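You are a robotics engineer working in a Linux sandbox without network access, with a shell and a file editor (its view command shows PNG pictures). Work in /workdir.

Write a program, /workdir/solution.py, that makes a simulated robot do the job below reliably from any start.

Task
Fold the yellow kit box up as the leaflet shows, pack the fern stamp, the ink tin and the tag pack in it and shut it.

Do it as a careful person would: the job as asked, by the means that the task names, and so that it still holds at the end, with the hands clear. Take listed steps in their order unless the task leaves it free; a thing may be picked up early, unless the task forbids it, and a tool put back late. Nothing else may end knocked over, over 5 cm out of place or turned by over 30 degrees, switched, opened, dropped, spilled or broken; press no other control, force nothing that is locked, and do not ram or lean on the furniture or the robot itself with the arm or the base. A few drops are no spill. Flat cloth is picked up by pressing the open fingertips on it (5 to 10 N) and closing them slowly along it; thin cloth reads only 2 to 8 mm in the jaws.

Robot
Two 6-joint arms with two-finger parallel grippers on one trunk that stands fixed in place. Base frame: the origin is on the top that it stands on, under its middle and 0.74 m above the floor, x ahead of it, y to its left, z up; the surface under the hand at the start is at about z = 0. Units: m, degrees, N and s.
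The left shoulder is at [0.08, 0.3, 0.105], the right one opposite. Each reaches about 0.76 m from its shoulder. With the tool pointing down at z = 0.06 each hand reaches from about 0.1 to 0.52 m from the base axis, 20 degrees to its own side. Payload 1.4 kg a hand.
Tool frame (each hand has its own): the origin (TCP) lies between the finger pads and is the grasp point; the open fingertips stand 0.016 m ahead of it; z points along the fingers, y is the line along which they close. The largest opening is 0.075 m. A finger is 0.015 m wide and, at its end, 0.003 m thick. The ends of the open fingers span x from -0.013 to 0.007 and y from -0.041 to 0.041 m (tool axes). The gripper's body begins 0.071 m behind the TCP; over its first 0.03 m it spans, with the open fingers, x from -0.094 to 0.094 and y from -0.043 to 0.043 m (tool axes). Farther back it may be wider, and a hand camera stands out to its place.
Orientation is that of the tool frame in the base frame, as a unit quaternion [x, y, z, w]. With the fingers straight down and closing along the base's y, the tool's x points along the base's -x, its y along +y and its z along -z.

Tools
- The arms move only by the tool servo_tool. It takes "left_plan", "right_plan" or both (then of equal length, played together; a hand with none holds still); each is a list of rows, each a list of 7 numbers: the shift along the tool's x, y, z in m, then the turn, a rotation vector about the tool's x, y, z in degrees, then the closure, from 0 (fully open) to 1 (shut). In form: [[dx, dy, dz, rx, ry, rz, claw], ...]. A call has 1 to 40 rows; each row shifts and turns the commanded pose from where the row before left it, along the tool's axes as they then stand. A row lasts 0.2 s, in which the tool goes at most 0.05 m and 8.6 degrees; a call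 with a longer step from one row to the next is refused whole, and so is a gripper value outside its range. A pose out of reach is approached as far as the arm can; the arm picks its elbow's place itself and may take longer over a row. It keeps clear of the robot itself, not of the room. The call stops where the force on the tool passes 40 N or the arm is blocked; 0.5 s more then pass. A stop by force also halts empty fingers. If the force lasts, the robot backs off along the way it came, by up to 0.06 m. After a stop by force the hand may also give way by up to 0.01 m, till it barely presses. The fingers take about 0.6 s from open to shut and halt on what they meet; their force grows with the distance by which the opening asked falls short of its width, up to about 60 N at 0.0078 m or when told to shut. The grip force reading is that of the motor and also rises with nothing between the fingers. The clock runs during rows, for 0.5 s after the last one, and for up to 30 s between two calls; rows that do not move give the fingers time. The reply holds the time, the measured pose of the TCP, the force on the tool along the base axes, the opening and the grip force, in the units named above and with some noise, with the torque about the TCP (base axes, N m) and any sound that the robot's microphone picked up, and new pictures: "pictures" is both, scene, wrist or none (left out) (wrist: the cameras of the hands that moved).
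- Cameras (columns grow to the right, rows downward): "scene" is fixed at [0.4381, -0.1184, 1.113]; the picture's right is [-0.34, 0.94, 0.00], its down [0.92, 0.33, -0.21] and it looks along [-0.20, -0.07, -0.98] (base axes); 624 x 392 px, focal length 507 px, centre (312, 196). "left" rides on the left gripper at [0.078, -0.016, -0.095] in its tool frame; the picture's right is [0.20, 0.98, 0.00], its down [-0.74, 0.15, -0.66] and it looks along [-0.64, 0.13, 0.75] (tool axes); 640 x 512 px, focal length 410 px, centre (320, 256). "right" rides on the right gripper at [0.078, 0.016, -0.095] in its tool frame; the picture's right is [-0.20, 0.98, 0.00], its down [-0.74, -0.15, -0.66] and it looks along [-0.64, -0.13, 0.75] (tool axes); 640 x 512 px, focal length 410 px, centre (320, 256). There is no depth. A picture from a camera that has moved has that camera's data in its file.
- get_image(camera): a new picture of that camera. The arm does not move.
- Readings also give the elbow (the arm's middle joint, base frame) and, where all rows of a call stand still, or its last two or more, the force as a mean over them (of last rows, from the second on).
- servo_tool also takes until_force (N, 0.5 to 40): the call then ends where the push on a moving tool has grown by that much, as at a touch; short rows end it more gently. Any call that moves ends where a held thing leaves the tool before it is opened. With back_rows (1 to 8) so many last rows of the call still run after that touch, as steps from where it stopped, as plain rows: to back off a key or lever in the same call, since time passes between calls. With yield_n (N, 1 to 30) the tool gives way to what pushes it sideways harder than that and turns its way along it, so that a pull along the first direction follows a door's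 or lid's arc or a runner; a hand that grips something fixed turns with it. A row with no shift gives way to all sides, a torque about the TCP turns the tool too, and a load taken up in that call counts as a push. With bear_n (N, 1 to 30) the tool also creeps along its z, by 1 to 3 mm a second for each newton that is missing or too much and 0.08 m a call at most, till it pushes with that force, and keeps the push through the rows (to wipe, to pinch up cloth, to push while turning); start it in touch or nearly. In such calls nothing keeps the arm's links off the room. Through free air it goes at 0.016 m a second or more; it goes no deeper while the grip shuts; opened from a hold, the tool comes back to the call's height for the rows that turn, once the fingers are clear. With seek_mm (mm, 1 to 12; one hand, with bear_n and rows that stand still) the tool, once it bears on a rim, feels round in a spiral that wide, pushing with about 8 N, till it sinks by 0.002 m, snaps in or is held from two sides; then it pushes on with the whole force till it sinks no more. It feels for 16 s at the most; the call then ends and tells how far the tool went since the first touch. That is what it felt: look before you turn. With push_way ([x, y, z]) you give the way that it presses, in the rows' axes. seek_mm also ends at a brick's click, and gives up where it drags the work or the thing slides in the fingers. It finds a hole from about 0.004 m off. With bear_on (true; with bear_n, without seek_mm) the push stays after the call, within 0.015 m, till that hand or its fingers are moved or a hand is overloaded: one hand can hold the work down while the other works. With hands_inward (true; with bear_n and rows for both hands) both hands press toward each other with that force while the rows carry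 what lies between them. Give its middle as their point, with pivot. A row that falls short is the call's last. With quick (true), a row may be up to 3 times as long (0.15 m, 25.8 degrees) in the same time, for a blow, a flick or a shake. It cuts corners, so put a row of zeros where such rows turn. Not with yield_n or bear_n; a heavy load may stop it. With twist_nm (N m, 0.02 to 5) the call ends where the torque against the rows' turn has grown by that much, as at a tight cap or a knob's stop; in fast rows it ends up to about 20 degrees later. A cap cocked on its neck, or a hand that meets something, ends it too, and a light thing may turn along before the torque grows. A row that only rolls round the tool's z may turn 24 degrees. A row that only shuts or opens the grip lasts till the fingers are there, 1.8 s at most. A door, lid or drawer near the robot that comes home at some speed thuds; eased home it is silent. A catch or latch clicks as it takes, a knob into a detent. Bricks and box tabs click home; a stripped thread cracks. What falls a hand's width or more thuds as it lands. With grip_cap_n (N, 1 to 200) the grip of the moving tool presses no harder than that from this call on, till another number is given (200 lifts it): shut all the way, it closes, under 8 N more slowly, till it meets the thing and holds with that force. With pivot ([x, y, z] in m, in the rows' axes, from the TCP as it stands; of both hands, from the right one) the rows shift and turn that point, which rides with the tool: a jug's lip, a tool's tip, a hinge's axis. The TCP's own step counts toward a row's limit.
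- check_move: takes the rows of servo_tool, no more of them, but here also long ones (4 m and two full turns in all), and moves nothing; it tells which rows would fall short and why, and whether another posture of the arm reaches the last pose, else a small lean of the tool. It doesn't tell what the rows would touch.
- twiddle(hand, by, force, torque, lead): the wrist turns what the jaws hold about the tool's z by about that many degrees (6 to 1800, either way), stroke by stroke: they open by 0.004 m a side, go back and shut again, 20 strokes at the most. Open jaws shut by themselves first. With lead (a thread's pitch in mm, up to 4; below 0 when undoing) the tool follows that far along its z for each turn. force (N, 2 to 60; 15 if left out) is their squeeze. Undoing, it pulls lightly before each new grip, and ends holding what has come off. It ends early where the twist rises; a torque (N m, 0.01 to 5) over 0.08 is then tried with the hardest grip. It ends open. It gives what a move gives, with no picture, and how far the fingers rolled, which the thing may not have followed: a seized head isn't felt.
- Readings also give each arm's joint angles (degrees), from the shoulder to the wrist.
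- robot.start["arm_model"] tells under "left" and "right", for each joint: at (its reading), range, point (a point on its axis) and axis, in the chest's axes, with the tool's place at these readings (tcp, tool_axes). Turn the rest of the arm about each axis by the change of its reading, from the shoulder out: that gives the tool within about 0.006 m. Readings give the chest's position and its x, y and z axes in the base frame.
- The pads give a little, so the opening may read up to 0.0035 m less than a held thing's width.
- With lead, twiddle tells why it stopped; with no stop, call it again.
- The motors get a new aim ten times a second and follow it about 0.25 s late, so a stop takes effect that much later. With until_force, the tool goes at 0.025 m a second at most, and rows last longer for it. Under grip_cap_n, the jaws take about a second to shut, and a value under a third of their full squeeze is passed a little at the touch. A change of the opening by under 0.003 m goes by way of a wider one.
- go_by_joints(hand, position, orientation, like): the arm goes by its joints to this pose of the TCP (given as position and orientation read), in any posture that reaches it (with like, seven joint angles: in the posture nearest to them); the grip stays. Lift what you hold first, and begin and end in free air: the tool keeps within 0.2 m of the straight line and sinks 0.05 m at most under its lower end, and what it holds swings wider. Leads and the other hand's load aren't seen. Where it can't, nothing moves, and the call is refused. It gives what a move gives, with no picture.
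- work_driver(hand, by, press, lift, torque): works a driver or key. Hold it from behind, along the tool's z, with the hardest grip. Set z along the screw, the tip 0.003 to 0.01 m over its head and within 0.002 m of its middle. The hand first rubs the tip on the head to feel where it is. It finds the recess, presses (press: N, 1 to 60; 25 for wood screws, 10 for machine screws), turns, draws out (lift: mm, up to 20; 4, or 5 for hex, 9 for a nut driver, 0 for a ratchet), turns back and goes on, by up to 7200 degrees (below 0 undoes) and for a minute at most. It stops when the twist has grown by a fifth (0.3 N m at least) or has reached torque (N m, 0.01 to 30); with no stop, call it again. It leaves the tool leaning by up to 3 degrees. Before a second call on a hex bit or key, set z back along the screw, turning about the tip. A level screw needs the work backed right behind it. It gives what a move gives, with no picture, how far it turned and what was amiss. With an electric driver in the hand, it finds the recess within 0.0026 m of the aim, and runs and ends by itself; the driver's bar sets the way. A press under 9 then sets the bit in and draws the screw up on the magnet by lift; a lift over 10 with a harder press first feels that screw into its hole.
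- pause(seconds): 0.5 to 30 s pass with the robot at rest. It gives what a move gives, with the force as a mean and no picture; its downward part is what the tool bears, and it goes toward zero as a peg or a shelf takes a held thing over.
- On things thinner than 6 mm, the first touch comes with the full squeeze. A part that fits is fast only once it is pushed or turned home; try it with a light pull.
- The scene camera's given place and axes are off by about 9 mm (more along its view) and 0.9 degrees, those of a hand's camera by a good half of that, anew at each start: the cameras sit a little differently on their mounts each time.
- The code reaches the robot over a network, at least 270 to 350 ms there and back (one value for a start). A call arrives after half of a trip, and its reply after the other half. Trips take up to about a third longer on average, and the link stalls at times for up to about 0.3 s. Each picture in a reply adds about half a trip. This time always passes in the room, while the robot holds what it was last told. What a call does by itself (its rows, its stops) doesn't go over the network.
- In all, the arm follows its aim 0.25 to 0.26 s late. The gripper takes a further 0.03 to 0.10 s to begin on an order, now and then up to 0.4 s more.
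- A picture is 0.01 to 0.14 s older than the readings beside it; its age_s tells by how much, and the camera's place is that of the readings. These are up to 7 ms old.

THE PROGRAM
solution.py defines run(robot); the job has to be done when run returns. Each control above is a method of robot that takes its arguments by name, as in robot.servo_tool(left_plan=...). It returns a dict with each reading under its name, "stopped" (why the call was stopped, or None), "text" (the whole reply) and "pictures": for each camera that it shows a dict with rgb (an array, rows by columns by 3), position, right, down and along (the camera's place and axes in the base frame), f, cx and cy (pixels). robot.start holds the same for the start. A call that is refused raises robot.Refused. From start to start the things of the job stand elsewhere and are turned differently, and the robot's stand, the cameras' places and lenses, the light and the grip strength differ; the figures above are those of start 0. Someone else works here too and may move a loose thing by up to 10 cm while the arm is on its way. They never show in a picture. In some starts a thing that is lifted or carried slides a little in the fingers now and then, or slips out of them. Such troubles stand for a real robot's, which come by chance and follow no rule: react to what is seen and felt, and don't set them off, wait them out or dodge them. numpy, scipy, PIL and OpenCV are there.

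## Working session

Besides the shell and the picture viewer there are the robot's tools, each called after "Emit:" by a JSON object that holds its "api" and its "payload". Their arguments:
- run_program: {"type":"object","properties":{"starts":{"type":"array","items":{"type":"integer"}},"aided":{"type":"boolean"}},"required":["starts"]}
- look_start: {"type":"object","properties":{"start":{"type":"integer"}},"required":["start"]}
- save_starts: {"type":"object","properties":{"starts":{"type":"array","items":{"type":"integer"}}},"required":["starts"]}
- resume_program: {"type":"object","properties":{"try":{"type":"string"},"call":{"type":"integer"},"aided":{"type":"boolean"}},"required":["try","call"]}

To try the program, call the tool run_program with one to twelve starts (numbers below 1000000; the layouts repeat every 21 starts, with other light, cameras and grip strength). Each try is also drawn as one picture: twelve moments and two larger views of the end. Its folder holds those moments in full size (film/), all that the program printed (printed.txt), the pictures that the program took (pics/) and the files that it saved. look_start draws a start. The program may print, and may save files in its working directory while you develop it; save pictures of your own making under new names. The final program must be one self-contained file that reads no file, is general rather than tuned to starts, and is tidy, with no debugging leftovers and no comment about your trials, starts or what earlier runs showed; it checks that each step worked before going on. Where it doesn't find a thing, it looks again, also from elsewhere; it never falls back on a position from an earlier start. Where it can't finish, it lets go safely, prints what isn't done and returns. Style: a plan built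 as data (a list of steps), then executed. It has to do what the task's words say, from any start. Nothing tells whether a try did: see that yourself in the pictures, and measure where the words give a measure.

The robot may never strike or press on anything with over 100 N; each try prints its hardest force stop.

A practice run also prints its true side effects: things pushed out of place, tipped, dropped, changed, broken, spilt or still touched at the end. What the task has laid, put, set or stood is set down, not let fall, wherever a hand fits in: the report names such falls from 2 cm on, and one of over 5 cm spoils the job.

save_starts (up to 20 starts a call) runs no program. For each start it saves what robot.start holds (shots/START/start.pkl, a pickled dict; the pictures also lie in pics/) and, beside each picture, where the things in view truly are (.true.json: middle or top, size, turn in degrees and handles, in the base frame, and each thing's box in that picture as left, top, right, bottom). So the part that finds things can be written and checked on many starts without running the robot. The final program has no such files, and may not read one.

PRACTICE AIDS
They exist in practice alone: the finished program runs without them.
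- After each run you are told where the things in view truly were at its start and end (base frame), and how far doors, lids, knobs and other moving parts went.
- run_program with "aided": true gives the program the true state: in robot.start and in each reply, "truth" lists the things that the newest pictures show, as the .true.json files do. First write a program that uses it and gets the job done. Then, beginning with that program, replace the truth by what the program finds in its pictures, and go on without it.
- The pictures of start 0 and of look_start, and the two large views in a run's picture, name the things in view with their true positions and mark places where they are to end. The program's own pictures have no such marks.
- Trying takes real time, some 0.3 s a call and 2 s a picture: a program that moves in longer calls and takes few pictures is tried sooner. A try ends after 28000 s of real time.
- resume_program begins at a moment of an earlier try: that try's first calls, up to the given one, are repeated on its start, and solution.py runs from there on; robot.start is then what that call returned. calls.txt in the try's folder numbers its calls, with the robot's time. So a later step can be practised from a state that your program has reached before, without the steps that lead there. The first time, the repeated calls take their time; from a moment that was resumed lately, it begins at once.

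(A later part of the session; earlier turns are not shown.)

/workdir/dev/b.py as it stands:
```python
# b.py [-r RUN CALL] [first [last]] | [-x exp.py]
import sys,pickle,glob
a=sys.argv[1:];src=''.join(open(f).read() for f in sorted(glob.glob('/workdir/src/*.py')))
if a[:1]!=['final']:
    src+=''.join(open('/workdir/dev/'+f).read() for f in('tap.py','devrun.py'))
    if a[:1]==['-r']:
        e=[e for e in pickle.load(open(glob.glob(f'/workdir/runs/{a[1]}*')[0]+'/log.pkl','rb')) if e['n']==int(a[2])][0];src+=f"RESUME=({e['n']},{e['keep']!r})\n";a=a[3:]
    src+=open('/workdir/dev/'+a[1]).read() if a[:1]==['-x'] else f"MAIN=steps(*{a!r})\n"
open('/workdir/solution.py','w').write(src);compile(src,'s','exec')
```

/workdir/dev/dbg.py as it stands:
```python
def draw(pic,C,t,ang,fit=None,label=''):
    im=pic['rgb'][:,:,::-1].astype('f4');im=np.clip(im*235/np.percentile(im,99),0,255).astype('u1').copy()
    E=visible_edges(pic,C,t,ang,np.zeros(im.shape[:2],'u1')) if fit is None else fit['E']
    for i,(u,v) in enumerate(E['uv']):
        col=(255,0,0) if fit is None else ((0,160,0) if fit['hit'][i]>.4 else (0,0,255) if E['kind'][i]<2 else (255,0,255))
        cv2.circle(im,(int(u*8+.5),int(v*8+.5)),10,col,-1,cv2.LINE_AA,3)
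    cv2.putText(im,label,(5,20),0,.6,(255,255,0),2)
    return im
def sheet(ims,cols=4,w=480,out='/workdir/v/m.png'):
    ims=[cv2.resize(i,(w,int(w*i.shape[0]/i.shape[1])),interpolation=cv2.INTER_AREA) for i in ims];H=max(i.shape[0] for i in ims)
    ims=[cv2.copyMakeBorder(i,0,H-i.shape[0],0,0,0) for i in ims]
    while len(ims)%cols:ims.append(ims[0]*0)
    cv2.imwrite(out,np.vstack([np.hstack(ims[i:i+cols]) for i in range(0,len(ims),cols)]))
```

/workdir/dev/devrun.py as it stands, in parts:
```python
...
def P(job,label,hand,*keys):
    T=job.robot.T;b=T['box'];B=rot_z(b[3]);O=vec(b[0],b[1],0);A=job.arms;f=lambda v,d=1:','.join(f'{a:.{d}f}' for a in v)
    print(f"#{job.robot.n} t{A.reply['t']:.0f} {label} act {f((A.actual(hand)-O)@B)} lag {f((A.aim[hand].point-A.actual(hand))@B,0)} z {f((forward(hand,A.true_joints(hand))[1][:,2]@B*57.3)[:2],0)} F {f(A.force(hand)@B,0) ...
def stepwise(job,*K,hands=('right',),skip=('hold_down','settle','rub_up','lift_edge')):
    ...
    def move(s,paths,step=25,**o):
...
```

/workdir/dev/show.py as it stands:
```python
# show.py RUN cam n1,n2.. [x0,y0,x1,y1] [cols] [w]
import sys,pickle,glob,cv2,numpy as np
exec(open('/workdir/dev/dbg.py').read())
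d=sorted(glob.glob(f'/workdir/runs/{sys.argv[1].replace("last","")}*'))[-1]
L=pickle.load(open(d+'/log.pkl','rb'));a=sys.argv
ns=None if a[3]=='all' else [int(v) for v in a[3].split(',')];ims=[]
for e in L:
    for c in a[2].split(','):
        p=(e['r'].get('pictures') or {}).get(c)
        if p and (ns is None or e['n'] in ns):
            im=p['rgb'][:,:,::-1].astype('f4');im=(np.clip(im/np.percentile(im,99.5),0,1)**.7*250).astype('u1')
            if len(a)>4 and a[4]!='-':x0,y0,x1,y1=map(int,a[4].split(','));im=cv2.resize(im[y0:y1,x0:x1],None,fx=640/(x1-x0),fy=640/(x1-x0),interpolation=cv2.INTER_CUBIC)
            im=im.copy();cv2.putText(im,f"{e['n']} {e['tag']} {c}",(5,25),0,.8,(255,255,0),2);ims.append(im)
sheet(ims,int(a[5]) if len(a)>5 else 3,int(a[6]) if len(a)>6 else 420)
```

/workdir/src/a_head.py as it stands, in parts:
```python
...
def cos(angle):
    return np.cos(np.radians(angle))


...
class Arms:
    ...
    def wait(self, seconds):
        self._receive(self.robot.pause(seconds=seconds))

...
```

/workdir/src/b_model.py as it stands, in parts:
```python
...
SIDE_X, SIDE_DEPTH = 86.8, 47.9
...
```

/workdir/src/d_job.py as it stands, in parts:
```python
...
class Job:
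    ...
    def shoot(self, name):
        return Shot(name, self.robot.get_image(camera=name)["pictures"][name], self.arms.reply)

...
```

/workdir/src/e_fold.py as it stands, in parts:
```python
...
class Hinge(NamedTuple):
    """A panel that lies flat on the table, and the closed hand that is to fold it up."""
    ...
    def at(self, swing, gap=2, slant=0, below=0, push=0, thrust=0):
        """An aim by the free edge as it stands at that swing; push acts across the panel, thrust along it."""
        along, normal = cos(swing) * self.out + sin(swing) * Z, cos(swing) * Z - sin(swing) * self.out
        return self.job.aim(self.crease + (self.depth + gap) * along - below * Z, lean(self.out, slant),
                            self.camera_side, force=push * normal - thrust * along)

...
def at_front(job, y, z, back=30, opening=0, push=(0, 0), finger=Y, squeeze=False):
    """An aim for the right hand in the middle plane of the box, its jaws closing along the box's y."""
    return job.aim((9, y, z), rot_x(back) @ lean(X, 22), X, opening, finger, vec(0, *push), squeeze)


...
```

Emit:
{"api": "resume_program", "payload": {"try": "044_start12", "call": 224, "aided": true}}

```text
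start 12: the program ran to its end; ended at 738 s after 110 calls; force stops 0; side effects: tee yellow on the floor; tee yellow was pushed out of place; picture: runs/047_start12/film.png
truly, at the start (base frame, m): yellow kit box middle [0.163, -0.112, 0.002], turned -1.0 degrees; fern stamp middle [0.371, -0.436, 0.015], turned 90.0 degrees; yellow kit box inside top [0.163, -0.11, 0.003], turned -1.0 degrees; ink tin middle [0.283, -0.436, 0.015], turned 90.0 degrees; tag pack middle [0.195, -0.435, 0.015], turned 90.0 degrees; orange t-shirt middle [0.272, -0.6, 0.03], its own corners (two of the hem, then the upper outer ends) [[0.243, -0.572, 0.001], [0.243, -0.592, 0.003], [0.291, -0.685, 0.001], [0.211, -0.532, 0.006]], the middle of its top edge [0.385, -0.558, 0.006], 21% lying open; yellow t-shirt middle [0.25, 0.234, 0.032], its own corners (two of the hem, then the upper outer ends) [[0.282, 0.212, 0.001], [0.282, 0.232, 0.003], [0.234, 0.324, 0.001], [0.314, 0.172, 0.006]], the middle of its top edge [0.138, 0.2, 0.004], 21% lying open; folded teal t-shirt middle [0.025, -0.625, 0.031], turned 91.0 degrees; baren knob middle [0.155, -0.78, 0.017], turned -90.0 degrees; folded teal t-shirt middle [0.015, -0.629, 0.01], turned 89.0 degrees; goods board middle [0.283, -0.436, 0.003], turned 90.0 degrees; yellow kit box right lid wing middle [0.265, 0.086, 0.002], turned to -0.0 degrees (shut 90.0, open 0.0); yellow kit box lid flap middle [0.166, 0.175, 0.003], turned to 0.0 degrees (shut 90.0, open 0.0); yellow kit box lid middle [0.165, 0.084, 0.002], turned to 0.4 degrees (shut 90.0, open 0.0); yellow kit box right back ear middle [0.274, -0.013, 0.002], turned to -0.0 degrees (shut 90.0, open 0.0); yellow kit box inner wall middle [0.161, -0.267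, 0.002], turned to 0.0 degrees (shut 90.0, open 0.0)
truly, at the end (base frame, m): yellow kit box middle [0.328, -0.063, 0.002], turned -90.0 degrees; fern stamp middle [0.371, -0.436, 0.015], turned 90.0 degrees; yellow kit box inside top [0.33, -0.063, 0.003], turned -90.0 degrees; ink tin middle [0.283, -0.436, 0.015], turned 90.0 degrees; tag pack middle [0.195, -0.435, 0.015], turned 90.0 degrees; yellow kit box right front ear middle [0.256, -0.125, 0.031], turned to 91.8 degrees (shut 90.0, open 0.0); yellow kit box inner wall middle [0.234, -0.062, 0.068], turned to 1.4 degrees (shut 90.0, open 0.0); yellow kit box right side middle [0.328, -0.154, 0.025], turned to 79.3 degrees (shut 90.0, open 0.0); yellow kit box wall top middle [0.224, -0.062, 0.043], turned to 58.5 degrees (shut 90.0, open 0.0); yellow kit box left side middle [0.329, 0.028, 0.025], turned to 78.8 degrees (shut 90.0, open 0.0); yellow kit box left front ear middle [0.258, 0.0, 0.031], turned to 94.8 degrees (shut 90.0, open 0.0); yellow kit box front wall middle [0.237, -0.062, 0.021], turned to 52.9 degrees (shut 90.0, open 0.0); yellow kit box right back ear middle [0.4, -0.128, 0.03], turned to 92.8 degrees (shut 90.0, open 0.0); yellow kit box left back ear middle [0.402, 0.001, 0.03], turned to 89.7 degrees (shut 90.0, open 0.0); yellow kit box back wall middle [0.429, -0.064, 0.002], turned to -0.2 degrees (shut 90.0, open 0.0); goods board middle [0.283, -0.436, 0.003], turned 90.0 degrees
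truly, parts that move: yellow kit box right lid wing turns from 90 (shut) to 0 (open) degrees: -0 at the start, -0 to -0 on the way, -0 at the end; yellow kit box lid flap turns from 90 (shut) to 0 (open) degrees: 0 at the start, 0 to 0 on the way, 0 at the end; yellow kit box lid turns from 90 (shut) to 0 (open) degrees: 0.4 at the start, -1.9 to 0.4 on the way, -1.9 at the end; yellow kit box right back ear turns from 90 (shut) to 0 (open) degrees: -0 at the start, -0 to 92.9 on the way, 92.8 at the end; yellow kit box inner wall turns from 90 (shut) to 0 (open) degrees: 0 at the start, -1.2 to 14.4 on the way, 1.4 at the end; yellow kit box right front ear turns from 90 (shut) to 0 (open) degrees: 91.7 at the start, 91.6 to 123.4 on the way, 91.8 at the end; yellow kit box right side turns from 90 (shut) to 0 (open) degrees: 75.9 at the start, 75.8 to 91.6 on the way, 79.3 at the end; yellow kit box left side turns from 90 (shut) to 0 (open) degrees: 75.3 at the start, 75.3 to 91.6 on the way, 78.8 at the end
```

```bash
cd /workdir; ./o
```

```text
runs/047_start12
== @224 crease the top of the front wall
   @226 see1 0.93 -4.7,0.1,0.5
#228 hold_down t535 lF1,0,20 w0  LBE=90  
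   @230 see1 0.86 -5.2,3.9,0.1 LBE~95(90)
#232 rub_up t544 rF-7,-1,0 w0  FW=3 IW=3 WT=3  
#233 lift_edge t546 rF0,1,0 w0  FW=1 IW=1 WT=1  
#234 rub_up t550 rF-7,-1,1 w0  FW=15 IW=14 WT=23  
#236 lift_edge t555 rF0,0,0 w0  FW=0 IW=-1 WT=8  
   @237 see1 0.88 -5.2,3.7,-0.5 FW~1 IW~5 LBE~95(90)
#239 rub_up t562 rF-5,-1,2 w0  FW=14 IW=13 WT=31  
#240 lift_edge t565  WT=33  
#241 lift_edge t567 rF0,0,0 w0  FW=0 IW=0 WT=14  
   @242 see1 0.88 -4.3,3.9,-0.4 FW~0 IW~12 LBE~95(90)
#244 rub_up t574 rF-5,-2,1 w0  FW=14 IW=12 WT=39  
#245 lift_edge t577  WT=42  
#246 lift_edge t579 rF1,0,0 w0  FW=1 IW=0 WT=20  
   @247 see1 0.88 -3.9,3.7,-0.3 FW~1 IW~19 LBE~95(90)
#249 t584  act 4.4,-189.4,7.6 lag 0,1,-1 z -21,12 F -1,1,-2 w0.0 g21 box 327,-63,-90 FW=0.7 WT=19.7 IW=0.3 RS=75.9 LFE=94.6 RFE=91.7
#250 t585  act 5.9,-178.4,8.4 lag -1,4,-1 z -21,12 F 1,-6,2 w0.0 g20 box 327,-63,-90 FW=-0.1 WT=20.5 IW=0.6 RS=75.9 LFE=94.6 RFE=91.7
#251 t587  act 5.8,-171.0,26.2 lag -1,2,-1 z -21,16 F 1,-3,0 w0.0 g21 box 328,-63,-90 FW=4.1 WT=30.0 IW=4.8 RS=75.9 LFE=94.6 RFE=91.7
#252 t588  act 5.9,-160.2,42.5 lag -1,1,-2 z -21,19 F -1,-1,-0 w0.0 g21 box 328,-63,-90 FW=12.1 WT=34.8 IW=6.9 RS=75.9 LFE=94.6 RFE=91.7
#253 t590  act 6.3,-148.7,54.9 lag -2,1,-0 z -21,22 F 1,-1,-2 w0.0 g21 box 328,-63,-90 FW=20.6 WT=36.4 IW=7.5 RS=75.9 LFE=94.6 RFE=91.7
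#254 t591  act 6.8,-136.2,64.7 lag -2,4,1 z -21,22 F 1,-4,-1 w0.0 g20 box 328,-63,-90 FW=28.0 WT=39.0 IW=9.0 RS=75.9 LFE=94.6 RFE=91.7
#255 t592  act 5.9,-121.6,72.3 lag -1,6,1 z -21,22 F 1,-3,0 w0.0 g21 box 328,-63,-90 FW=39.9 WT=40.6 IW=8.9 RS=75.9 LFE=94.6 RFE=91.7
#257 t598  act 4.5,-165.1,67.1 lag 0,0,-1 z -21,17 F 1,-0,0 w0.0 g21 box 328,-63,-90 FW=19.3 WT=20.7 IW=1.2 RS=75.9 LFE=94.6 RFE=91.7
#258 t599  act 5.2,-182.6,61.6 lag -1,-0,0 z -21,11 F 2,-0,-0 w0.0 g21 box 328,-63,-90 FW=19.3 WT=20.7 IW=1.2 RS=75.9 LFE=94.6 RFE=91.7
#259 t601  act 4.4,-173.9,99.2 lag 0,-1,1 z -21,9 F 1,-0,-0 w0.0 g21 box 328,-63,-90 FW=19.3 WT=20.7 IW=1.2 RS=75.9 LFE=94.6 RFE=91.7
#260 t602  act 5.8,-123.1,99.1 lag -1,0,1 z -21,9 F 1,-1,1 w60.0 g0 box 328,-63,-90 FW=19.3 WT=20.7 IW=1.2 RS=75.9 LFE=94.6 RFE=91.7
#261 t605  act 5.1,-129.1,46.5 lag -0,0,-1 z -21,13 F -0,-0,-1 w60.0 g0 box 328,-63,-90 FW=19.3 WT=20.7 IW=1.2 RS=75.9 LFE=94.6 RFE=91.7
#262 t606  act 6.0,-117.5,56.9 lag -1,3,1 z -21,16 F 1,-2,-0 w44.4 g1 box 328,-63,-90 FW=20.6 WT=22.6 IW=2.1 RS=75.9 LFE=94.6 RFE=91.7
#263 t608  act 6.5,-116.9,66.1 lag -2,6,4 z -21,15 F 0,-2,-1 w20.8 g0 box 328,-63,-90 FW=32.9 WT=29.8 IW=4.9 RS=75.9 LFE=94.6 RFE=91.7
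#264 t610  act 6.5,-126.9,67.2 lag -2,3,5 z -21,13 F -0,-0,1 w2.0 g54 box 328,-63,-90 FW=38.6 WT=31.4 IW=5.7 RS=75.9 LFE=94.6 RFE=91.7
#265 t611  act 6.7,-126.5,67.2 lag -2,3,5 z -21,13 F 0,-0,0 w2.4 g25 box 328,-63,-90 FW=38.7 WT=31.3 IW=5.7 RS=75.9 LFE=94.6 RFE=91.7
#266 t613  act 6.8,-120.4,66.6 lag -2,-1,-1 z -21,0 F 0,0,1 w2.4 g26 box 328,-63,-90 FW=37.5 WT=40.8 IW=10.7 RS=75.9 LFE=94.6 RFE=91.7
#267 t615  act 7.3,-120.1,54.0 lag -3,0,-2 z -21,-11 F 2,-1,2 w2.4 g26 box 328,-63,-90 FW=21.8 WT=66.0 IW=13.3 RS=75.9 LFE=94.6 RFE=91.7
#268 t616  act 8.0,-116.1,34.2 lag -3,2,1 z -21,-22 F 2,-2,4 w2.4 g26 box 328,-63,-90 FW=1.3 WT=100.9 IW=11.9 RS=75.9 LFE=94.6 RFE=91.7
#269 crease_wall_top t621  IW=10 WT=103  
#270 t623  act 7.9,-113.5,51.1 lag -3,2,0 z -21,-22 F 2,-1,-1 w2.4 g26 box 328,-63,-90 FW=20.9 WT=86.6 IW=6.4 RS=75.9 LFE=94.6 RFE=91.6
#271 t624  act 8.7,-107.3,62.6 lag -4,3,4 z -21,-21 F 1,-1,-3 w2.4 g26 box 328,-63,-90 FW=36.3 WT=72.4 IW=3.8 RS=75.9 LFE=94.6 RFE=91.6
#272 t626  act 8.6,-101.0,69.8 lag -4,5,5 z -21,-19 F -0,-1,-4 w2.4 g26 box 328,-63,-90 FW=47.3 WT=61.8 IW=1.9 RS=75.9 LFE=94.6 RFE=91.6
#274 t631  act 5.2,-118.0,67.3 lag -0,1,-1 z -22,-5 F -2,2,2 w20.0 g0 box 328,-63,-90 FW=24.2 WT=63.2 IW=1.6 RS=75.9 LFE=94.6 RFE=91.6
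#275 t632  act 5.3,-117.6,67.1 lag -1,1,-1 z -22,-5 F -0,0,0 w44.8 g0 box 328,-63,-90 FW=24.1 WT=58.2 IW=1.5 RS=75.9 LFE=94.6 RFE=91.6
#276 t634  act 4.7,-130.2,129.9 lag 0,0,0 z -21,5 F -0,1,-1 w44.8 g0 box 328,-63,-90 FW=24.1 WT=58.2 IW=1.5 RS=75.9 LFE=94.6 RFE=91.6
   @283 see3 0.88 -4.8,-0.5,-0.3 FW~24 IW~60 LBE~95(90)
== @283 fold the front wall up
   @285 see1 0.91 -4.7,0.6,-0.4 LBE~95(90)
   @289 see1 0.94 -4.9,3.9,-0.6 LBE~95(90)
#290 t660  act 4.8,-159.7,35.2 lag -1,-0,-0 z -21,13 F -1,0,1 w0.0 g44 box 328,-63,-90 FW=24.0 WT=58.1 IW=1.5 RS=75.9 LFE=94.6 RFE=91.6
#291 t662  act 4.8,-150.5,9.7 lag -1,1,0 z -21,17 F -0,1,0 w0.0 g44 box 328,-63,-90 FW=24.0 WT=58.1 IW=1.5 RS=75.9 LFE=94.6 RFE=91.6
#292 t663  act 2.9,-127.0,12.8 lag 1,-2,-3 z -21,25 F -1,-1,1 w0.0 g44 box 328,-63,-90 FW=23.3 WT=58.1 IW=1.5 RS=75.9 LFE=94.6 RFE=91.6
#293 t665  act 3.9,-118.4,23.0 lag 0,3,-1 z -21,26 F 1,-4,-1 w0.0 g44 box 328,-63,-90 FW=37.4 WT=58.1 IW=1.5 RS=75.9 LFE=94.6 RFE=91.6
#294 t666  act 4.5,-109.3,31.7 lag -0,6,-2 z -22,21 F 3,-7,3 w0.0 g44 box 328,-63,-90 FW=53.1 WT=58.1 IW=1.4 RS=75.9 LFE=94.6 RFE=91.6
#295 t668  act 4.4,-83.7,37.1 lag -0,1,-0 z -21,18 F 2,-5,0 w0.0 g44 box 328,-63,-90 FW=87.9 WT=53.7 IW=1.1 RS=75.9 LFE=100.3 RFE=99.9
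#297 t674  act 3.7,-111.8,32.2 lag -1,2,-0 z -21,22 F -1,1,1 w0.0 g44 box 328,-64,-90 FW=52.7 WT=53.7 IW=1.1 RS=75.9 LFE=94.9 RFE=91.8
#298 t676  act 3.5,-140.0,45.7 lag -1,0,-1 z -21,23 F 0,0,-0 w0.0 g44 box 328,-64,-90 FW=48.8 WT=53.7 IW=1.1 RS=75.9 LFE=94.8 RFE=91.8
#299 t678  act 2.3,-145.3,143.2 lag 0,0,2 z -21,11 F 0,-1,-0 w0.0 g44 box 328,-64,-90 FW=48.8 WT=53.7 IW=1.1 RS=75.9 LFE=94.8 RFE=91.8
   @306 see3 0.82 -4.4,0.3,-0.3 FW~49 IW~55 LBE~94(90)
== @306 roll the front wall over
   @308 see1 0.91 -4.1,1.4,-0.3 LBE~94(90)
   @312 see1 0.73 -3.8,6.0,-0.2 LBE~94(90)
#313 t702  act 3.1,-118.1,78.5 lag -1,-1,-3 z -21,20 F 0,-0,-0 w48.0 g0 box 328,-64,-90 FW=48.8 WT=53.7 IW=1.1 RS=75.8 LFE=94.8 RFE=91.8
#315 t704  act 3.2,-93.4,74.0 lag -1,-1,2 z -21,23 F 0,-1,0 w48.0 g0 box 328,-64,-90 FW=58.7 WT=61.7 IW=1.2 RS=75.8 LFE=94.8 RFE=91.7
#316 t706  act 3.6,-65.5,67.5 lag -1,-1,2 z -21,23 F -0,-2,-0 w48.0 g0 box 328,-64,-90 FW=78.2 WT=72.0 IW=2.1 RS=76.1 LFE=97.5 RFE=96.8
#317 t708  act 3.8,-49.8,59.3 lag -1,1,-5 z -21,23 F 2,-8,9 w47.6 g0 box 328,-64,-90 FW=93.6 WT=69.4 IW=5.1 RS=81.5 LFE=119.1 RFE=118.1
#318 t710  act 3.8,-90.5,42.9 lag -1,8,-10 z -21,18 F 4,-8,13 w43.6 g0 box 328,-64,-90 FW=93.4 WT=70.7 IW=6.3 RS=82.3 LFE=119.9 RFE=118.9
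#319 t712  act 4.4,-87.0,55.3 lag -1,4,-22 z -22,1 F 4,-6,20 w39.2 g0 box 328,-63,-90 FW=93.0 WT=71.7 IW=8.5 RS=83.2 LFE=120.6 RFE=119.6
#320 t714  act 3.2,-82.4,51.0 lag 0,-1,-25 z -22,2 F 4,-4,22 w31.2 g0 box 328,-63,-90 FW=92.6 WT=73.7 IW=8.9 RS=84.2 LFE=121.2 RFE=120.2
#321 t715  act 2.7,-74.4,49.4 lag 1,-9,-30 z -23,3 F 6,-4,25 w23.2 g2 box 328,-63,-90 FW=92.1 WT=77.3 IW=6.6 RS=85.2 LFE=121.7 RFE=120.7
#322 t717  act 1.8,-69.8,49.1 lag 2,-13,-34 z -23,5 F 8,-3,26 w16.4 g3 box 328,-63,-90 FW=91.7 WT=83.8 IW=-0.0 RS=86.2 LFE=122.2 RFE=121.3
#323 t719  act -1.5,-68.9,48.3 lag 5,-14,-36 z -24,5 F 8,-3,26 w0.0 g46 box 328,-63,-90 FW=91.6 WT=87.7 IW=-0.1 RS=88.6 LFE=123.6 RFE=122.4
#324 t720  act -0.3,-70.2,45.6 lag 4,-13,-41 z -24,5 F 9,-5,32 w0.0 g46 box 328,-63,-90 FW=91.7 WT=88.7 IW=-0.7 RS=89.0 LFE=123.9 RFE=122.6
#325 roll_over t724  LS=90 RFE=123 RS=90 WT=91  
#326 t725  act -1.1,-34.6,52.8 lag 5,-27,-41 z -24,8 F 8,-1,21 w30.8 g0 box 328,-63,-90 FW=90.1 WT=94.0 IW=-1.2 RS=91.6 LFE=124.0 RFE=122.4
#327 t727  act 3.4,-65.6,98.4 lag 0,-0,2 z -21,4 F -0,0,-1 w31.2 g0 box 328,-63,-90 FW=52.9 WT=58.5 IW=1.4 RS=79.3 LFE=94.8 RFE=91.8
   @334 see3 0.66 -4.5,-1.9,-0.0 FW~51 IW~125(60)
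NOT DONE roll the front wall over
== @334 end t=736.1
```

```bash
cd /workdir; cat > dev/e10.py <<'E'
def MAIN(job):
    arms,hand=job.arms,'right'
    stepwise(job,'FW','WT','IW','RS','LFE','RFE')
    def astride(height, opening, back=0, squeeze=False):
        return at_front(job, -81, height, back, opening, (-1, -5), -Y, squeeze)
    arms.move({hand: [at_front(job, -90, 77, 25, 48, (.5, 0)), at_front(job, -64, 72, 25, 48, (.5, 0)),
       at_front(job, -54, 60, 20, 48, (0, -2)),at_front(job, -52, 48, 14, 44, (-.7, -6)),at_front(job, -53, 38, 8, 40, (-1.2, -8)),at_front(job, -55, 30, 5, 33, (-1.2, -8))]}, step=7)
    job.shoot('left');job.shoot('right')
    arms.move({hand: [astride(22, 24,4), astride(18, 17,2),astride(15, 13)]}, step=4)
    arms.move({hand: [astride(12, 9.5, squeeze=True)] * 4}, step=8)
    job.shoot('left');job.shoot('right')
    arms.move({hand: [astride(5, 9.5, squeeze=True)]}, step=8)
    arms.wait(3)
    arms.move({hand: [at_front(job, -58, 12, 0, 31)] * 3 + [at_front(job, -62, 100, 4, 31)]})
    job.shoot('left');job.shoot('right')
E
python3 dev/b.py -r 047 314 -x e10.py
```

```text
(no output)
```

Emit:
{"api": "resume_program", "payload": {"try": "047_start12", "call": 314, "aided": true}}

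```text
start 12: the program ran to its end; ended at 732 s after 20 calls; force stops 0; side effects: tee yellow on the floor; tee yellow was pushed out of place; kit box is still touched; picture: runs/048_start12/film.png
truly, at the start (base frame, m): yellow kit box middle [0.163, -0.112, 0.002], turned -1.0 degrees; fern stamp middle [0.371, -0.436, 0.015], turned 90.0 degrees; yellow kit box inside top [0.163, -0.11, 0.003], turned -1.0 degrees; ink tin middle [0.283, -0.436, 0.015], turned 90.0 degrees; tag pack middle [0.195, -0.435, 0.015], turned 90.0 degrees; orange t-shirt middle [0.272, -0.6, 0.03], its own corners (two of the hem, then the upper outer ends) [[0.243, -0.572, 0.001], [0.243, -0.592, 0.003], [0.291, -0.685, 0.001], [0.211, -0.532, 0.006]], the middle of its top edge [0.385, -0.558, 0.006], 21% lying open; yellow t-shirt middle [0.25, 0.234, 0.032], its own corners (two of the hem, then the upper outer ends) [[0.282, 0.212, 0.001], [0.282, 0.232, 0.003], [0.234, 0.324, 0.001], [0.314, 0.172, 0.006]], the middle of its top edge [0.138, 0.2, 0.004], 21% lying open; folded teal t-shirt middle [0.025, -0.625, 0.031], turned 91.0 degrees; baren knob middle [0.155, -0.78, 0.017], turned -90.0 degrees; folded teal t-shirt middle [0.015, -0.629, 0.01], turned 89.0 degrees; goods board middle [0.283, -0.436, 0.003], turned 90.0 degrees; yellow kit box right lid wing middle [0.265, 0.086, 0.002], turned to -0.0 degrees (shut 90.0, open 0.0); yellow kit box lid flap middle [0.166, 0.175, 0.003], turned to 0.0 degrees (shut 90.0, open 0.0); yellow kit box lid middle [0.165, 0.084, 0.002], turned to 0.4 degrees (shut 90.0, open 0.0); yellow kit box right back ear middle [0.274, -0.013, 0.002], turned to -0.0 degrees (shut 90.0, open 0.0); yellow kit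 box inner wall middle [0.161, -0.267, 0.002], turned to 0.0 degrees (shut 90.0, open 0.0)
truly, at the end (base frame, m): yellow kit box middle [0.328, -0.063, 0.002], turned -90.0 degrees; fern stamp middle [0.371, -0.436, 0.015], turned 90.0 degrees; yellow kit box inside top [0.33, -0.063, 0.003], turned -90.0 degrees; ink tin middle [0.283, -0.436, 0.015], turned 90.0 degrees; tag pack middle [0.195, -0.435, 0.015], turned 90.0 degrees; yellow kit box left back ear middle [0.402, 0.001, 0.03], turned to 89.7 degrees (shut 90.0, open 0.0); yellow kit box inner wall middle [0.234, -0.062, 0.068], turned to 1.5 degrees (shut 90.0, open 0.0); yellow kit box left side middle [0.329, 0.028, 0.025], turned to 78.8 degrees (shut 90.0, open 0.0); yellow kit box wall top middle [0.224, -0.062, 0.043], turned to 58.5 degrees (shut 90.0, open 0.0); yellow kit box back wall middle [0.429, -0.064, 0.002], turned to 0.2 degrees (shut 90.0, open 0.0); yellow kit box front wall middle [0.237, -0.062, 0.021], turned to 52.3 degrees (shut 90.0, open 0.0); yellow kit box right front ear middle [0.255, -0.125, 0.031], turned to 91.8 degrees (shut 90.0, open 0.0); yellow kit box left front ear middle [0.258, 0.0, 0.031], turned to 94.8 degrees (shut 90.0, open 0.0); yellow kit box right back ear middle [0.4, -0.128, 0.03], turned to 92.8 degrees (shut 90.0, open 0.0); yellow kit box right side middle [0.328, -0.154, 0.025], turned to 79.3 degrees (shut 90.0, open 0.0); yellow kit box lid middle [0.524, -0.065, -0.001], turned to -1.9 degrees (shut 90.0, open 0.0)
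truly, parts that move: yellow kit box right lid wing turns from 90 (shut) to 0 (open) degrees: -0 at the start, -0 to -0 on the way, -0 at the end; yellow kit box lid flap turns from 90 (shut) to 0 (open) degrees: 0 at the start, 0 to 0 on the way, 0 at the end; yellow kit box lid turns from 90 (shut) to 0 (open) degrees: 0.4 at the start, -1.9 to 0.4 on the way, -1.9 at the end; yellow kit box right back ear turns from 90 (shut) to 0 (open) degrees: -0 at the start, -0 to 92.9 on the way, 92.8 at the end; yellow kit box inner wall turns from 90 (shut) to 0 (open) degrees: 0 at the start, -0.6 to 14.4 on the way, 1.5 at the end; yellow kit box right front ear turns from 90 (shut) to 0 (open) degrees: 91.7 at the start, 91.6 to 121.8 on the way, 91.8 at the end; yellow kit box right side turns from 90 (shut) to 0 (open) degrees: 75.9 at the start, 75.8 to 91.6 on the way, 79.3 at the end; yellow kit box left side turns from 90 (shut) to 0 (open) degrees: 75.3 at the start, 75.3 to 91.7 on the way, 78.8 at the end
```

```bash
cd /workdir; ./o
```

```text
runs/048_start12
#315 t704  act 3.5,-93.4,75.0 lag -1,-1,2 z -21,23 F -1,-1,1 w48.0 g0 box 328,-64,-90 FW=59.0 WT=60.2 IW=1.1 RS=75.8 LFE=94.8 RFE=91.7
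#316 t706  act 4.1,-68.6,68.9 lag -1,1,3 z -21,23 F 1,-3,-0 w48.0 g0 box 328,-64,-90 FW=74.0 WT=73.6 IW=2.3 RS=75.9 LFE=94.8 RFE=92.2
#317 t708  act 3.6,-55.0,62.1 lag -1,-3,-2 z -21,19 F 1,-2,3 w48.0 g0 box 328,-64,-90 FW=87.4 WT=73.7 IW=3.1 RS=79.7 LFE=111.9 RFE=110.8
#318 t710  act 3.4,-50.6,55.2 lag -1,-5,-7 z -21,15 F 2,-1,10 w44.4 g1 box 328,-64,-90 FW=92.0 WT=77.8 IW=5.6 RS=85.1 LFE=121.9 RFE=120.5
#319 t712  act 3.8,-51.0,50.4 lag -1,-6,-12 z -21,10 F 2,-3,19 w40.4 g1 box 328,-64,-90 FW=91.7 WT=80.3 IW=6.9 RS=86.9 LFE=122.9 RFE=121.4
#320 t713  act 3.4,-51.3,46.3 lag -1,-8,-16 z -21,8 F 3,-3,19 w32.8 g1 box 328,-64,-90 FW=91.4 WT=86.9 IW=7.0 RS=91.6 LFE=124.1 RFE=121.8
#323 t716  act 4.6,-77.5,41.8 lag -1,-7,-20 z -21,7 F 6,-7,21 w32.0 g23 box 328,-63,-90 FW=91.5 WT=86.8 IW=7.2 RS=91.6 LFE=123.7 RFE=121.8
#324 t717  act 4.5,-74.2,42.3 lag -1,-11,-24 z -21,6 F 5,-6,23 w32.0 g23 box 328,-63,-90 FW=91.5 WT=86.7 IW=7.5 RS=91.6 LFE=123.3 RFE=121.7
#325 t719  act 4.4,-72.4,42.8 lag -1,-12,-28 z -22,5 F 6,-6,26 w31.6 g22 box 328,-63,-90 FW=91.5 WT=86.5 IW=7.7 RS=91.6 LFE=123.0 RFE=121.5
#326 t720  act 5.4,-72.4,41.3 lag -2,-12,-29 z -22,5 F 7,-5,28 w31.6 g22 box 328,-63,-90 FW=91.5 WT=86.4 IW=7.9 RS=91.6 LFE=122.6 RFE=121.3
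#329 t723  act 4.6,-73.3,40.7 lag -1,-12,-36 z -22,5 F 9,-6,34 w31.6 g22 box 328,-63,-90 FW=91.5 WT=86.4 IW=8.0 RS=91.6 LFE=122.1 RFE=121.1
#331 t728  act 4.2,-49.6,45.9 lag -0,-12,-34 z -22,5 F 6,-6,20 w32.0 g7 box 328,-63,-90 FW=91.5 WT=86.4 IW=8.3 RS=91.6 LFE=121.0 RFE=120.4
#332 t730  act 3.4,-66.7,98.9 lag 0,1,1 z -21,4 F 0,-0,-1 w32.8 g0 box 328,-63,-90 FW=52.3 WT=58.5 IW=1.5 RS=79.3 LFE=94.8 RFE=91.8
== @334 end t=730.4
```

```bash
cd /workdir; python3 dev/show.py 048 left,right 321,322,333,334 - 2 640
```

```text
(no output)
```

View /workdir/v/m.png

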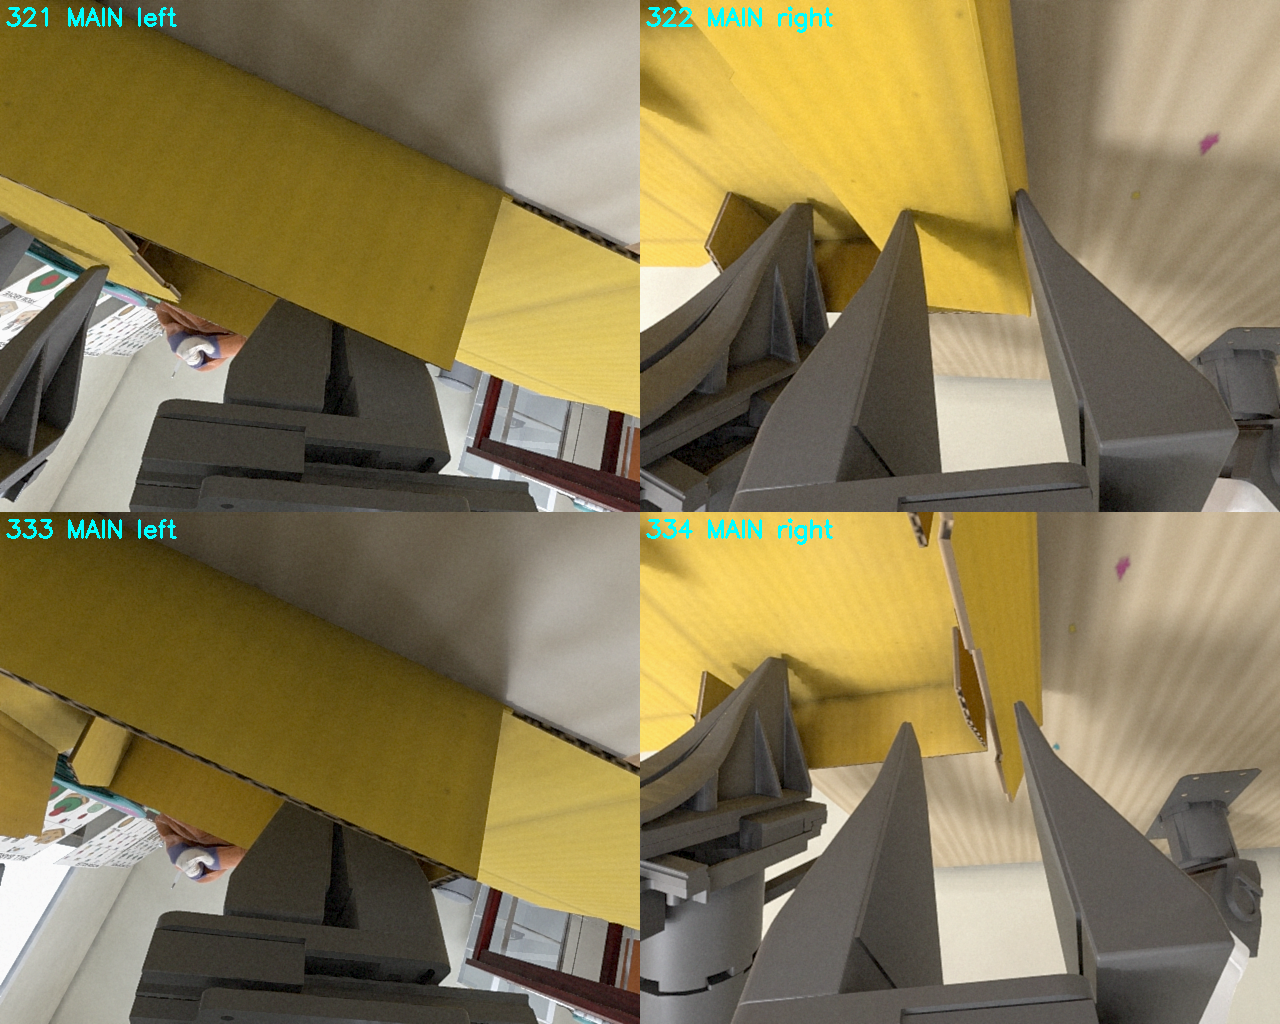

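```bash
cd /workdir; grep -n "==\|fold " runs/044_start12/out.txt | cut -c1-150 | head -24
```

```text
1:== @0 find the flat box
5:== @21 fold the right side up
17:#45 fold t109 rF6,0,4 w0  RS=135  
18:#46 fold t115  RBE=-2 RFE=-2  
19:#47 fold t118 rF0,1,-1 w0  RS=79  
21:== @54 turn the box to face the robot
28:== @67 fold the left side up
48:#112 fold t277 lF-1,6,3 w0  LS=134  
49:#114 fold t286 lF0,0,-1 w0  LS=78  
51:== @121 fold the left front ear in
61:== @157 fold the left back ear in
65:== @175 make room for the right hand
70:== @187 fold the right front ear in
77:== @205 fold the right back ear in
83:== @224 fold the front wall up
103:NOT DONE fold the front wall up
104:== @285 end t=676.8
```

```bash
cd /workdir; cat > dev/e10.py <<'E'
def MAIN(job):
    arms,hand=job.arms,'right';job.robot.quiet=True
    H=Hinge(job, hand, ('right side',), SIDE_X * X, X, SIDE_DEPTH, -Y);K=('RS','RFE','RBE')
    def on_way(swing, push):
        over = np.interp(swing, (60, 100), (0, 1))
        return H.at(swing, 2 - 16 * over, np.interp(swing, (10, 70), (8, 28)),9 * (1 - over) + 4 * over * cos(swing), push, 3 * (1 - over))
    P(job,'start',hand,*K)
    for sw,pu in((144,9),(149,12),(154,15),(158,18)):
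        arms.move({hand:[on_way(90,0),on_way(110,2),on_way(130,5),on_way(sw,pu)] if sw>144 else on_way(sw,pu)},step=9);P(job,f'{sw} {pu}',hand,*K);arms.wait(5);P(job,'held',hand,*K)
        arms.move({hand:[on_way(135,5),on_way(110,2),on_way(80,0),H.at(50,-6,28)]},step=14);arms.wait(3);P(job,'off',hand,*K)
E
python3 dev/b.py -r 044_start12 46 -x e10.py
```

```text
(no output)
```

Emit:
{"api": "resume_program", "payload": {"try": "044_start12", "call": 46, "aided": true}}

```text
start 12: the program ran to its end; ended at 176 s after 16 calls; force stops 0; side effects: kit box is still touched; picture: runs/049_start12/film.png
truly, at the start (base frame, m): yellow kit box middle [0.163, -0.112, 0.002], turned -1.0 degrees; fern stamp middle [0.371, -0.436, 0.015], turned 90.0 degrees; yellow kit box inside top [0.163, -0.11, 0.003], turned -1.0 degrees; ink tin middle [0.283, -0.436, 0.015], turned 90.0 degrees; tag pack middle [0.195, -0.435, 0.015], turned 90.0 degrees; orange t-shirt middle [0.272, -0.6, 0.03], its own corners (two of the hem, then the upper outer ends) [[0.243, -0.572, 0.001], [0.243, -0.592, 0.003], [0.291, -0.685, 0.001], [0.211, -0.532, 0.006]], the middle of its top edge [0.385, -0.558, 0.006], 21% lying open; yellow t-shirt middle [0.25, 0.234, 0.032], its own corners (two of the hem, then the upper outer ends) [[0.282, 0.212, 0.001], [0.282, 0.232, 0.003], [0.234, 0.324, 0.001], [0.314, 0.172, 0.006]], the middle of its top edge [0.138, 0.2, 0.004], 21% lying open; folded teal t-shirt middle [0.025, -0.625, 0.031], turned 91.0 degrees; baren knob middle [0.155, -0.78, 0.017], turned -90.0 degrees; folded teal t-shirt middle [0.015, -0.629, 0.01], turned 89.0 degrees; goods board middle [0.283, -0.436, 0.003], turned 90.0 degrees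; yellow kit box right lid wing middle [0.265, 0.086, 0.002], turned to -0.0 degrees (shut 90.0, open 0.0); yellow kit box lid flap middle [0.166, 0.175, 0.003], turned to 0.0 degrees (shut 90.0, open 0.0); yellow kit box lid middle [0.165, 0.084, 0.002], turned to 0.4 degrees (shut 90.0, open 0.0); yellow kit box right back ear middle [0.274, -0.013, 0.002], turned to -0.0 degrees (shut 90.0, open 0.0); yellow kit box inner wall middle [0.161, -0.267, 0.002], turned to 0.0 degrees (shut 90.0, open 0.0)
truly, at the end (base frame, m): yellow kit box middle [0.161, -0.114, 0.001], turned -1.0 degrees; fern stamp middle [0.371, -0.436, 0.015], turned 90.0 degrees; yellow kit box inside top [0.161, -0.112, 0.003], turned -1.0 degrees; ink tin middle [0.283, -0.436, 0.015], turned 90.0 degrees; tag pack middle [0.195, -0.435, 0.015], turned 90.0 degrees; yellow kit box right side middle [0.245, -0.116, 0.026], turned to 94.5 degrees (shut 90.0, open 0.0); yellow kit box back wall middle [0.163, -0.013, 0.002], turned to 0.3 degrees (shut 90.0, open 0.0); yellow kit box left back ear middle [0.053, -0.011, 0.002], turned to 0.2 degrees (shut 90.0, open 0.0); yellow kit box right back ear middle [0.265, -0.023, 0.027], turned to -39.9 degrees (shut 90.0, open 0.0); yellow kit box left side middle [0.05, -0.111, 0.002], turned to 0.2 degrees (shut 90.0, open 0.0); yellow kit box right front ear middle [0.262, -0.212, 0.027], turned to -39.9 degrees (shut 90.0, open 0.0); yellow kit box lid middle [0.165, 0.082, 0.003], turned to 0.4 degrees (shut 90.0, open 0.0); yellow kit box front wall middle [0.158, -0.215, 0.002], turned to -0.0 degrees (shut 90.0, open 0.0); yellow kit box left lid wing middle [0.065, 0.088, 0.003], turned to -0.0 degrees (shut 90.0, open 0.0); yellow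 kit box left front ear middle [0.048, -0.214, 0.002], turned to 0.0 degrees (shut 90.0, open 0.0); yellow kit box wall top middle [0.158, -0.242, 0.002], turned to 0.0 degrees (shut 90.0, open 0.0)
truly, parts that move: yellow kit box right lid wing turns from 90 (shut) to 0 (open) degrees: -0 at the start, -0 to -0 on the way, -0 at the end; yellow kit box lid flap turns from 90 (shut) to 0 (open) degrees: 0 at the start, 0 to 0 on the way, 0 at the end; yellow kit box lid turns from 90 (shut) to 0 (open) degrees: 0.4 at the start, 0.4 to 0.4 on the way, 0.4 at the end; yellow kit box right back ear turns from 90 (shut) to 0 (open) degrees: -0 at the start, -73.3 to 0.1 on the way, -39.9 at the end; yellow kit box inner wall turns from 90 (shut) to 0 (open) degrees: 0 at the start, 0 to 0 on the way, 0 at the end; yellow kit box back wall turns from 90 (shut) to 0 (open) degrees: 0.2 at the start, 0.2 to 0.3 on the way, 0.3 at the end; yellow kit box right side turns from 90 (shut) to 0 (open) degrees: -0 at the start, -0 to 159.2 on the way, 94.5 at the end; yellow kit box left side turns from 90 (shut) to 0 (open) degrees: -0 at the start, -0 to 0.2 on the way, 0.2 at the end
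```

```bash
cd /workdir; ./o
```

```text
runs/049_start12
#46 t115 start act 56.8,-1.7,23.4 lag -1,-1,3 z -27,-1 F 5,0,2 w0.0 g46 box 161,-114,-1 RS=135.1 RFE=-1.6 RBE=-1.6
#47 t116 144 9 act 55.6,-1.4,22.1 lag -2,-1,1 z -26,-0 F 6,1,7 w0.0 g46 box 161,-114,-1 RS=137.8 RFE=-5.7 RBE=-5.7
#48 t122 held act 55.3,-1.5,21.8 lag -2,-1,1 z -26,-0 F 5,0,6 w0.0 g46 box 161,-114,-1 RS=138.4 RFE=-8.0 RBE=-7.9
#50 t128 off act 108.5,-0.5,32.5 lag -1,-1,-0 z -27,-0 F -1,-0,0 w0.0 g46 box 161,-114,-1 RS=82.0 RFE=-0.7 RBE=-0.7
#51 t131 149 12 act 52.9,-1.4,21.1 lag -1,-1,-0 z -27,-0 F 8,-1,10 w0.0 g45 box 161,-114,-1 RS=141.3 RFE=-12.8 RBE=-12.7
#52 t137 held act 51.8,-1.3,19.7 lag -0,-1,1 z -27,-1 F 6,0,10 w0.0 g46 box 161,-114,-1 RS=144.6 RFE=-23.3 RBE=-23.3
#54 t144 off act 108.6,0.0,31.9 lag -1,-2,0 z -27,0 F -0,0,1 w0.0 g46 box 161,-114,-1 RS=85.7 RFE=-9.1 RBE=-9.1
#55 t147 154 15 act 51.5,-0.3,18.6 lag -1,-2,-0 z -27,0 F 7,1,15 w0.0 g45 box 161,-114,-1 RS=145.8 RFE=-25.1 RBE=-25.1
#56 t153 held act 50.3,-0.5,17.4 lag 0,-2,1 z -27,-0 F 6,-0,13 w0.0 g46 box 161,-114,-1 RS=149.7 RFE=-39.9 RBE=-39.9
#58 t160 off act 107.8,0.2,31.4 lag -0,-2,1 z -27,0 F -1,-1,1 w0.0 g46 box 161,-114,-1 RS=88.6 RFE=-18.0 RBE=-18.0
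#59 t163 158 18 act 50.2,0.5,15.9 lag -1,-3,0 z -27,-0 F 9,0,18 w0.0 g45 box 161,-114,-1 RS=150.8 RFE=-41.7 RBE=-41.7
#60 t169 held act 48.1,0.2,12.3 lag 1,-3,4 z -27,-0 F 6,-0,13 w0.0 g46 box 161,-114,-1 RS=159.2 RFE=-73.3 RBE=-73.3
#62 t176 off act 107.7,0.4,31.6 lag -0,-2,1 z -27,-0 F -1,-0,-0 w0.0 g45 box 161,-114,-1 RS=94.5 RFE=-39.9 RBE=-39.9
== @62 end t=176.0
```

```bash
cd /workdir; cat > dev/e10.py <<'E'
def MAIN(job):
    arms,hand=job.arms,'right'
    stepwise(job,'FW','WT','IW','RS','LFE','RFE')
    def astride(height, opening, back=0, squeeze=False):
        return at_front(job, -80, height, back, opening, (0, -4), -Y, squeeze)
    arms.move({hand: [at_front(job, -90, 78, 25, 52, (.5, 0)), at_front(job, -64, 78, 25, 52, (1, 0)),
       at_front(job, -44, 73, 25, 52, (1.5, 0)),at_front(job, -36, 63, 22, 52, (1, -1)),at_front(job, -36, 48, 18, 52, (0, -5)),at_front(job, -39, 34, 14, 48, (-1, -7)),at_front(job, -47, 23, 10, 40, (-1.5, -7))]}, step=7)
    job.shoot('right')
    if job.robot.T['IW']<20:return
    arms.move({hand: [astride(13, 24,6), astride(10, 17,3),astride(9, 13)]}, step=4)
    arms.move({hand: [astride(9, 9.5, squeeze=True)] * 4}, step=8)
    job.shoot('right')
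    arms.wait(3)
    arms.move({hand: [at_front(job, -58, 12, 0, 31)] * 3 + [at_front(job, -62, 100, 4, 31)]})
    job.shoot('right')
E
python3 dev/b.py -r 047 314 -x e10.py
```

```text
(no output)
```

Emit:
{"api": "resume_program", "payload": {"try": "047_start12", "call": 314, "aided": true}}

```text
start 12: the program ran to its end; ended at 715 s after 8 calls; force stops 0; side effects: tee yellow on the floor; tee yellow was pushed out of place; kit box is still touched; kit box front is still touched; kit box inner is still touched; picture: runs/050_start12/film.png
truly, at the start (base frame, m): yellow kit box middle [0.163, -0.112, 0.002], turned -1.0 degrees; fern stamp middle [0.371, -0.436, 0.015], turned 90.0 degrees; yellow kit box inside top [0.163, -0.11, 0.003], turned -1.0 degrees; ink tin middle [0.283, -0.436, 0.015], turned 90.0 degrees; tag pack middle [0.195, -0.435, 0.015], turned 90.0 degrees; orange t-shirt middle [0.272, -0.6, 0.03], its own corners (two of the hem, then the upper outer ends) [[0.243, -0.572, 0.001], [0.243, -0.592, 0.003], [0.291, -0.685, 0.001], [0.211, -0.532, 0.006]], the middle of its top edge [0.385, -0.558, 0.006], 21% lying open; yellow t-shirt middle [0.25, 0.234, 0.032], its own corners (two of the hem, then the upper outer ends) [[0.282, 0.212, 0.001], [0.282, 0.232, 0.003], [0.234, 0.324, 0.001], [0.314, 0.172, 0.006]], the middle of its top edge [0.138, 0.2, 0.004], 21% lying open; folded teal t-shirt middle [0.025, -0.625, 0.031], turned 91.0 degrees; baren knob middle [0.155, -0.78, 0.017], turned -90.0 degrees; folded teal t-shirt middle [0.015, -0.629, 0.01], turned 89.0 degrees; goods board middle [0.283, -0.436, 0.003], turned 90.0 degrees; yellow kit box right lid wing middle [0.265, 0.086,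 0.002], turned to -0.0 degrees (shut 90.0, open 0.0); yellow kit box lid flap middle [0.166, 0.175, 0.003], turned to 0.0 degrees (shut 90.0, open 0.0); yellow kit box lid middle [0.165, 0.084, 0.002], turned to 0.4 degrees (shut 90.0, open 0.0); yellow kit box right back ear middle [0.274, -0.013, 0.002], turned to -0.0 degrees (shut 90.0, open 0.0); yellow kit box inner wall middle [0.161, -0.267, 0.002], turned to 0.0 degrees (shut 90.0, open 0.0)
truly, at the end (base frame, m): yellow kit box middle [0.328, -0.064, 0.001], turned -90.0 degrees; fern stamp middle [0.371, -0.436, 0.015], turned 90.0 degrees; yellow kit box inside top [0.33, -0.064, 0.003], turned -90.0 degrees; ink tin middle [0.283, -0.436, 0.015], turned 90.0 degrees; tag pack middle [0.195, -0.435, 0.015], turned 90.0 degrees; yellow kit box wall top middle [0.256, -0.063, 0.05], turned to 82.9 degrees (shut 90.0, open 0.0); yellow kit box inner wall middle [0.283, -0.063, 0.047], turned to 13.6 degrees (shut 90.0, open 0.0); yellow kit box left back ear middle [0.402, -0.005, 0.025], turned to 89.7 degrees (shut 90.0, open 0.0); yellow kit box front wall middle [0.252, -0.063, 0.026], turned to 91.5 degrees (shut 90.0, open 0.0); yellow kit box left side middle [0.328, 0.022, 0.026], turned to 91.6 degrees (shut 90.0, open 0.0); yellow kit box right front ear middle [0.268, -0.123, 0.025], turned to 118.5 degrees (shut 90.0, open 0.0); yellow kit box left front ear middle [0.269, -0.003, 0.025], turned to 119.1 degrees (shut 90.0, open 0.0); yellow kit box back wall middle [0.429, -0.064, 0.002], turned to 0.2 degrees (shut 90.0, open 0.0); yellow kit box right side middle [0.327, -0.149, 0.026], turned to 91.6 degrees (shut 90.0, open 0.0); yellow kit box right back ear middle [0.4, -0.123, 0.025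], turned to 92.8 degrees (shut 90.0, open 0.0); yellow kit box lid middle [0.524, -0.065, -0.001], turned to -1.9 degrees (shut 90.0, open 0.0)
truly, parts that move: yellow kit box right lid wing turns from 90 (shut) to 0 (open) degrees: -0 at the start, -0 to -0 on the way, -0 at the end; yellow kit box lid flap turns from 90 (shut) to 0 (open) degrees: 0 at the start, 0 to 0 on the way, 0 at the end; yellow kit box lid turns from 90 (shut) to 0 (open) degrees: 0.4 at the start, -1.9 to 0.4 on the way, -1.9 at the end; yellow kit box right back ear turns from 90 (shut) to 0 (open) degrees: -0 at the start, -0 to 92.8 on the way, 92.8 at the end; yellow kit box inner wall turns from 90 (shut) to 0 (open) degrees: 0 at the start, 0 to 16.7 on the way, 13.6 at the end; yellow kit box left back ear turns from 90 (shut) to 0 (open) degrees: 89.7 at the start, 89.7 to 89.7 on the way, 89.7 at the end; yellow kit box wall top turns from 90 (shut) to 0 (open) degrees: 53.7 at the start, 53.7 to 82.9 on the way, 82.9 at the end; yellow kit box left side turns from 90 (shut) to 0 (open) degrees: 75.4 at the start, 75.4 to 91.6 on the way, 91.6 at the end
```

```bash
cd /workdir; ./o
```

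```text
runs/050_start12
#315 t705  act 2.9,-94.2,75.5 lag -0,0,2 z -21,23 F -1,-1,1 w52.0 g0 box 328,-64,-90 FW=58.1 WT=60.1 IW=1.1 RS=75.8 LFE=94.8 RFE=91.7
#316 t707  act 3.3,-67.7,74.7 lag -1,-0,3 z -21,22 F 1,-2,-1 w52.0 g0 box 328,-64,-90 FW=75.2 WT=65.9 IW=1.3 RS=75.8 LFE=94.8 RFE=91.7
#317 t708  act 3.3,-46.9,71.4 lag -1,-1,2 z -21,23 F -0,-2,-0 w52.0 g0 box 328,-64,-90 FW=86.5 WT=67.2 IW=2.2 RS=77.7 LFE=105.4 RFE=104.4
#318 t710  act 2.9,-38.6,64.2 lag -0,-1,-1 z -21,20 F 1,-2,2 w52.0 g0 box 328,-64,-90 FW=93.3 WT=68.0 IW=4.4 RS=81.4 LFE=115.8 RFE=114.6
#319 t712  act 2.7,-39.5,58.0 lag 0,-0,-10 z -22,18 F 2,-6,16 w52.0 g0 box 328,-64,-90 FW=93.0 WT=66.9 IW=12.5 RS=82.7 LFE=117.1 RFE=115.9
#320 t713  act 2.6,-40.6,52.1 lag 0,-2,-18 z -22,15 F 3,-7,21 w48.0 g0 box 328,-64,-90 FW=92.6 WT=67.2 IW=16.7 RS=83.9 LFE=117.7 RFE=116.4
#321 t714  act 1.9,-44.3,44.3 lag 1,-7,-21 z -22,12 F 4,-6,22 w40.8 g2 box 328,-64,-90 FW=91.5 WT=82.3 IW=13.6 RS=91.2 LFE=119.1 RFE=118.4
== @322 end t=714.4
```

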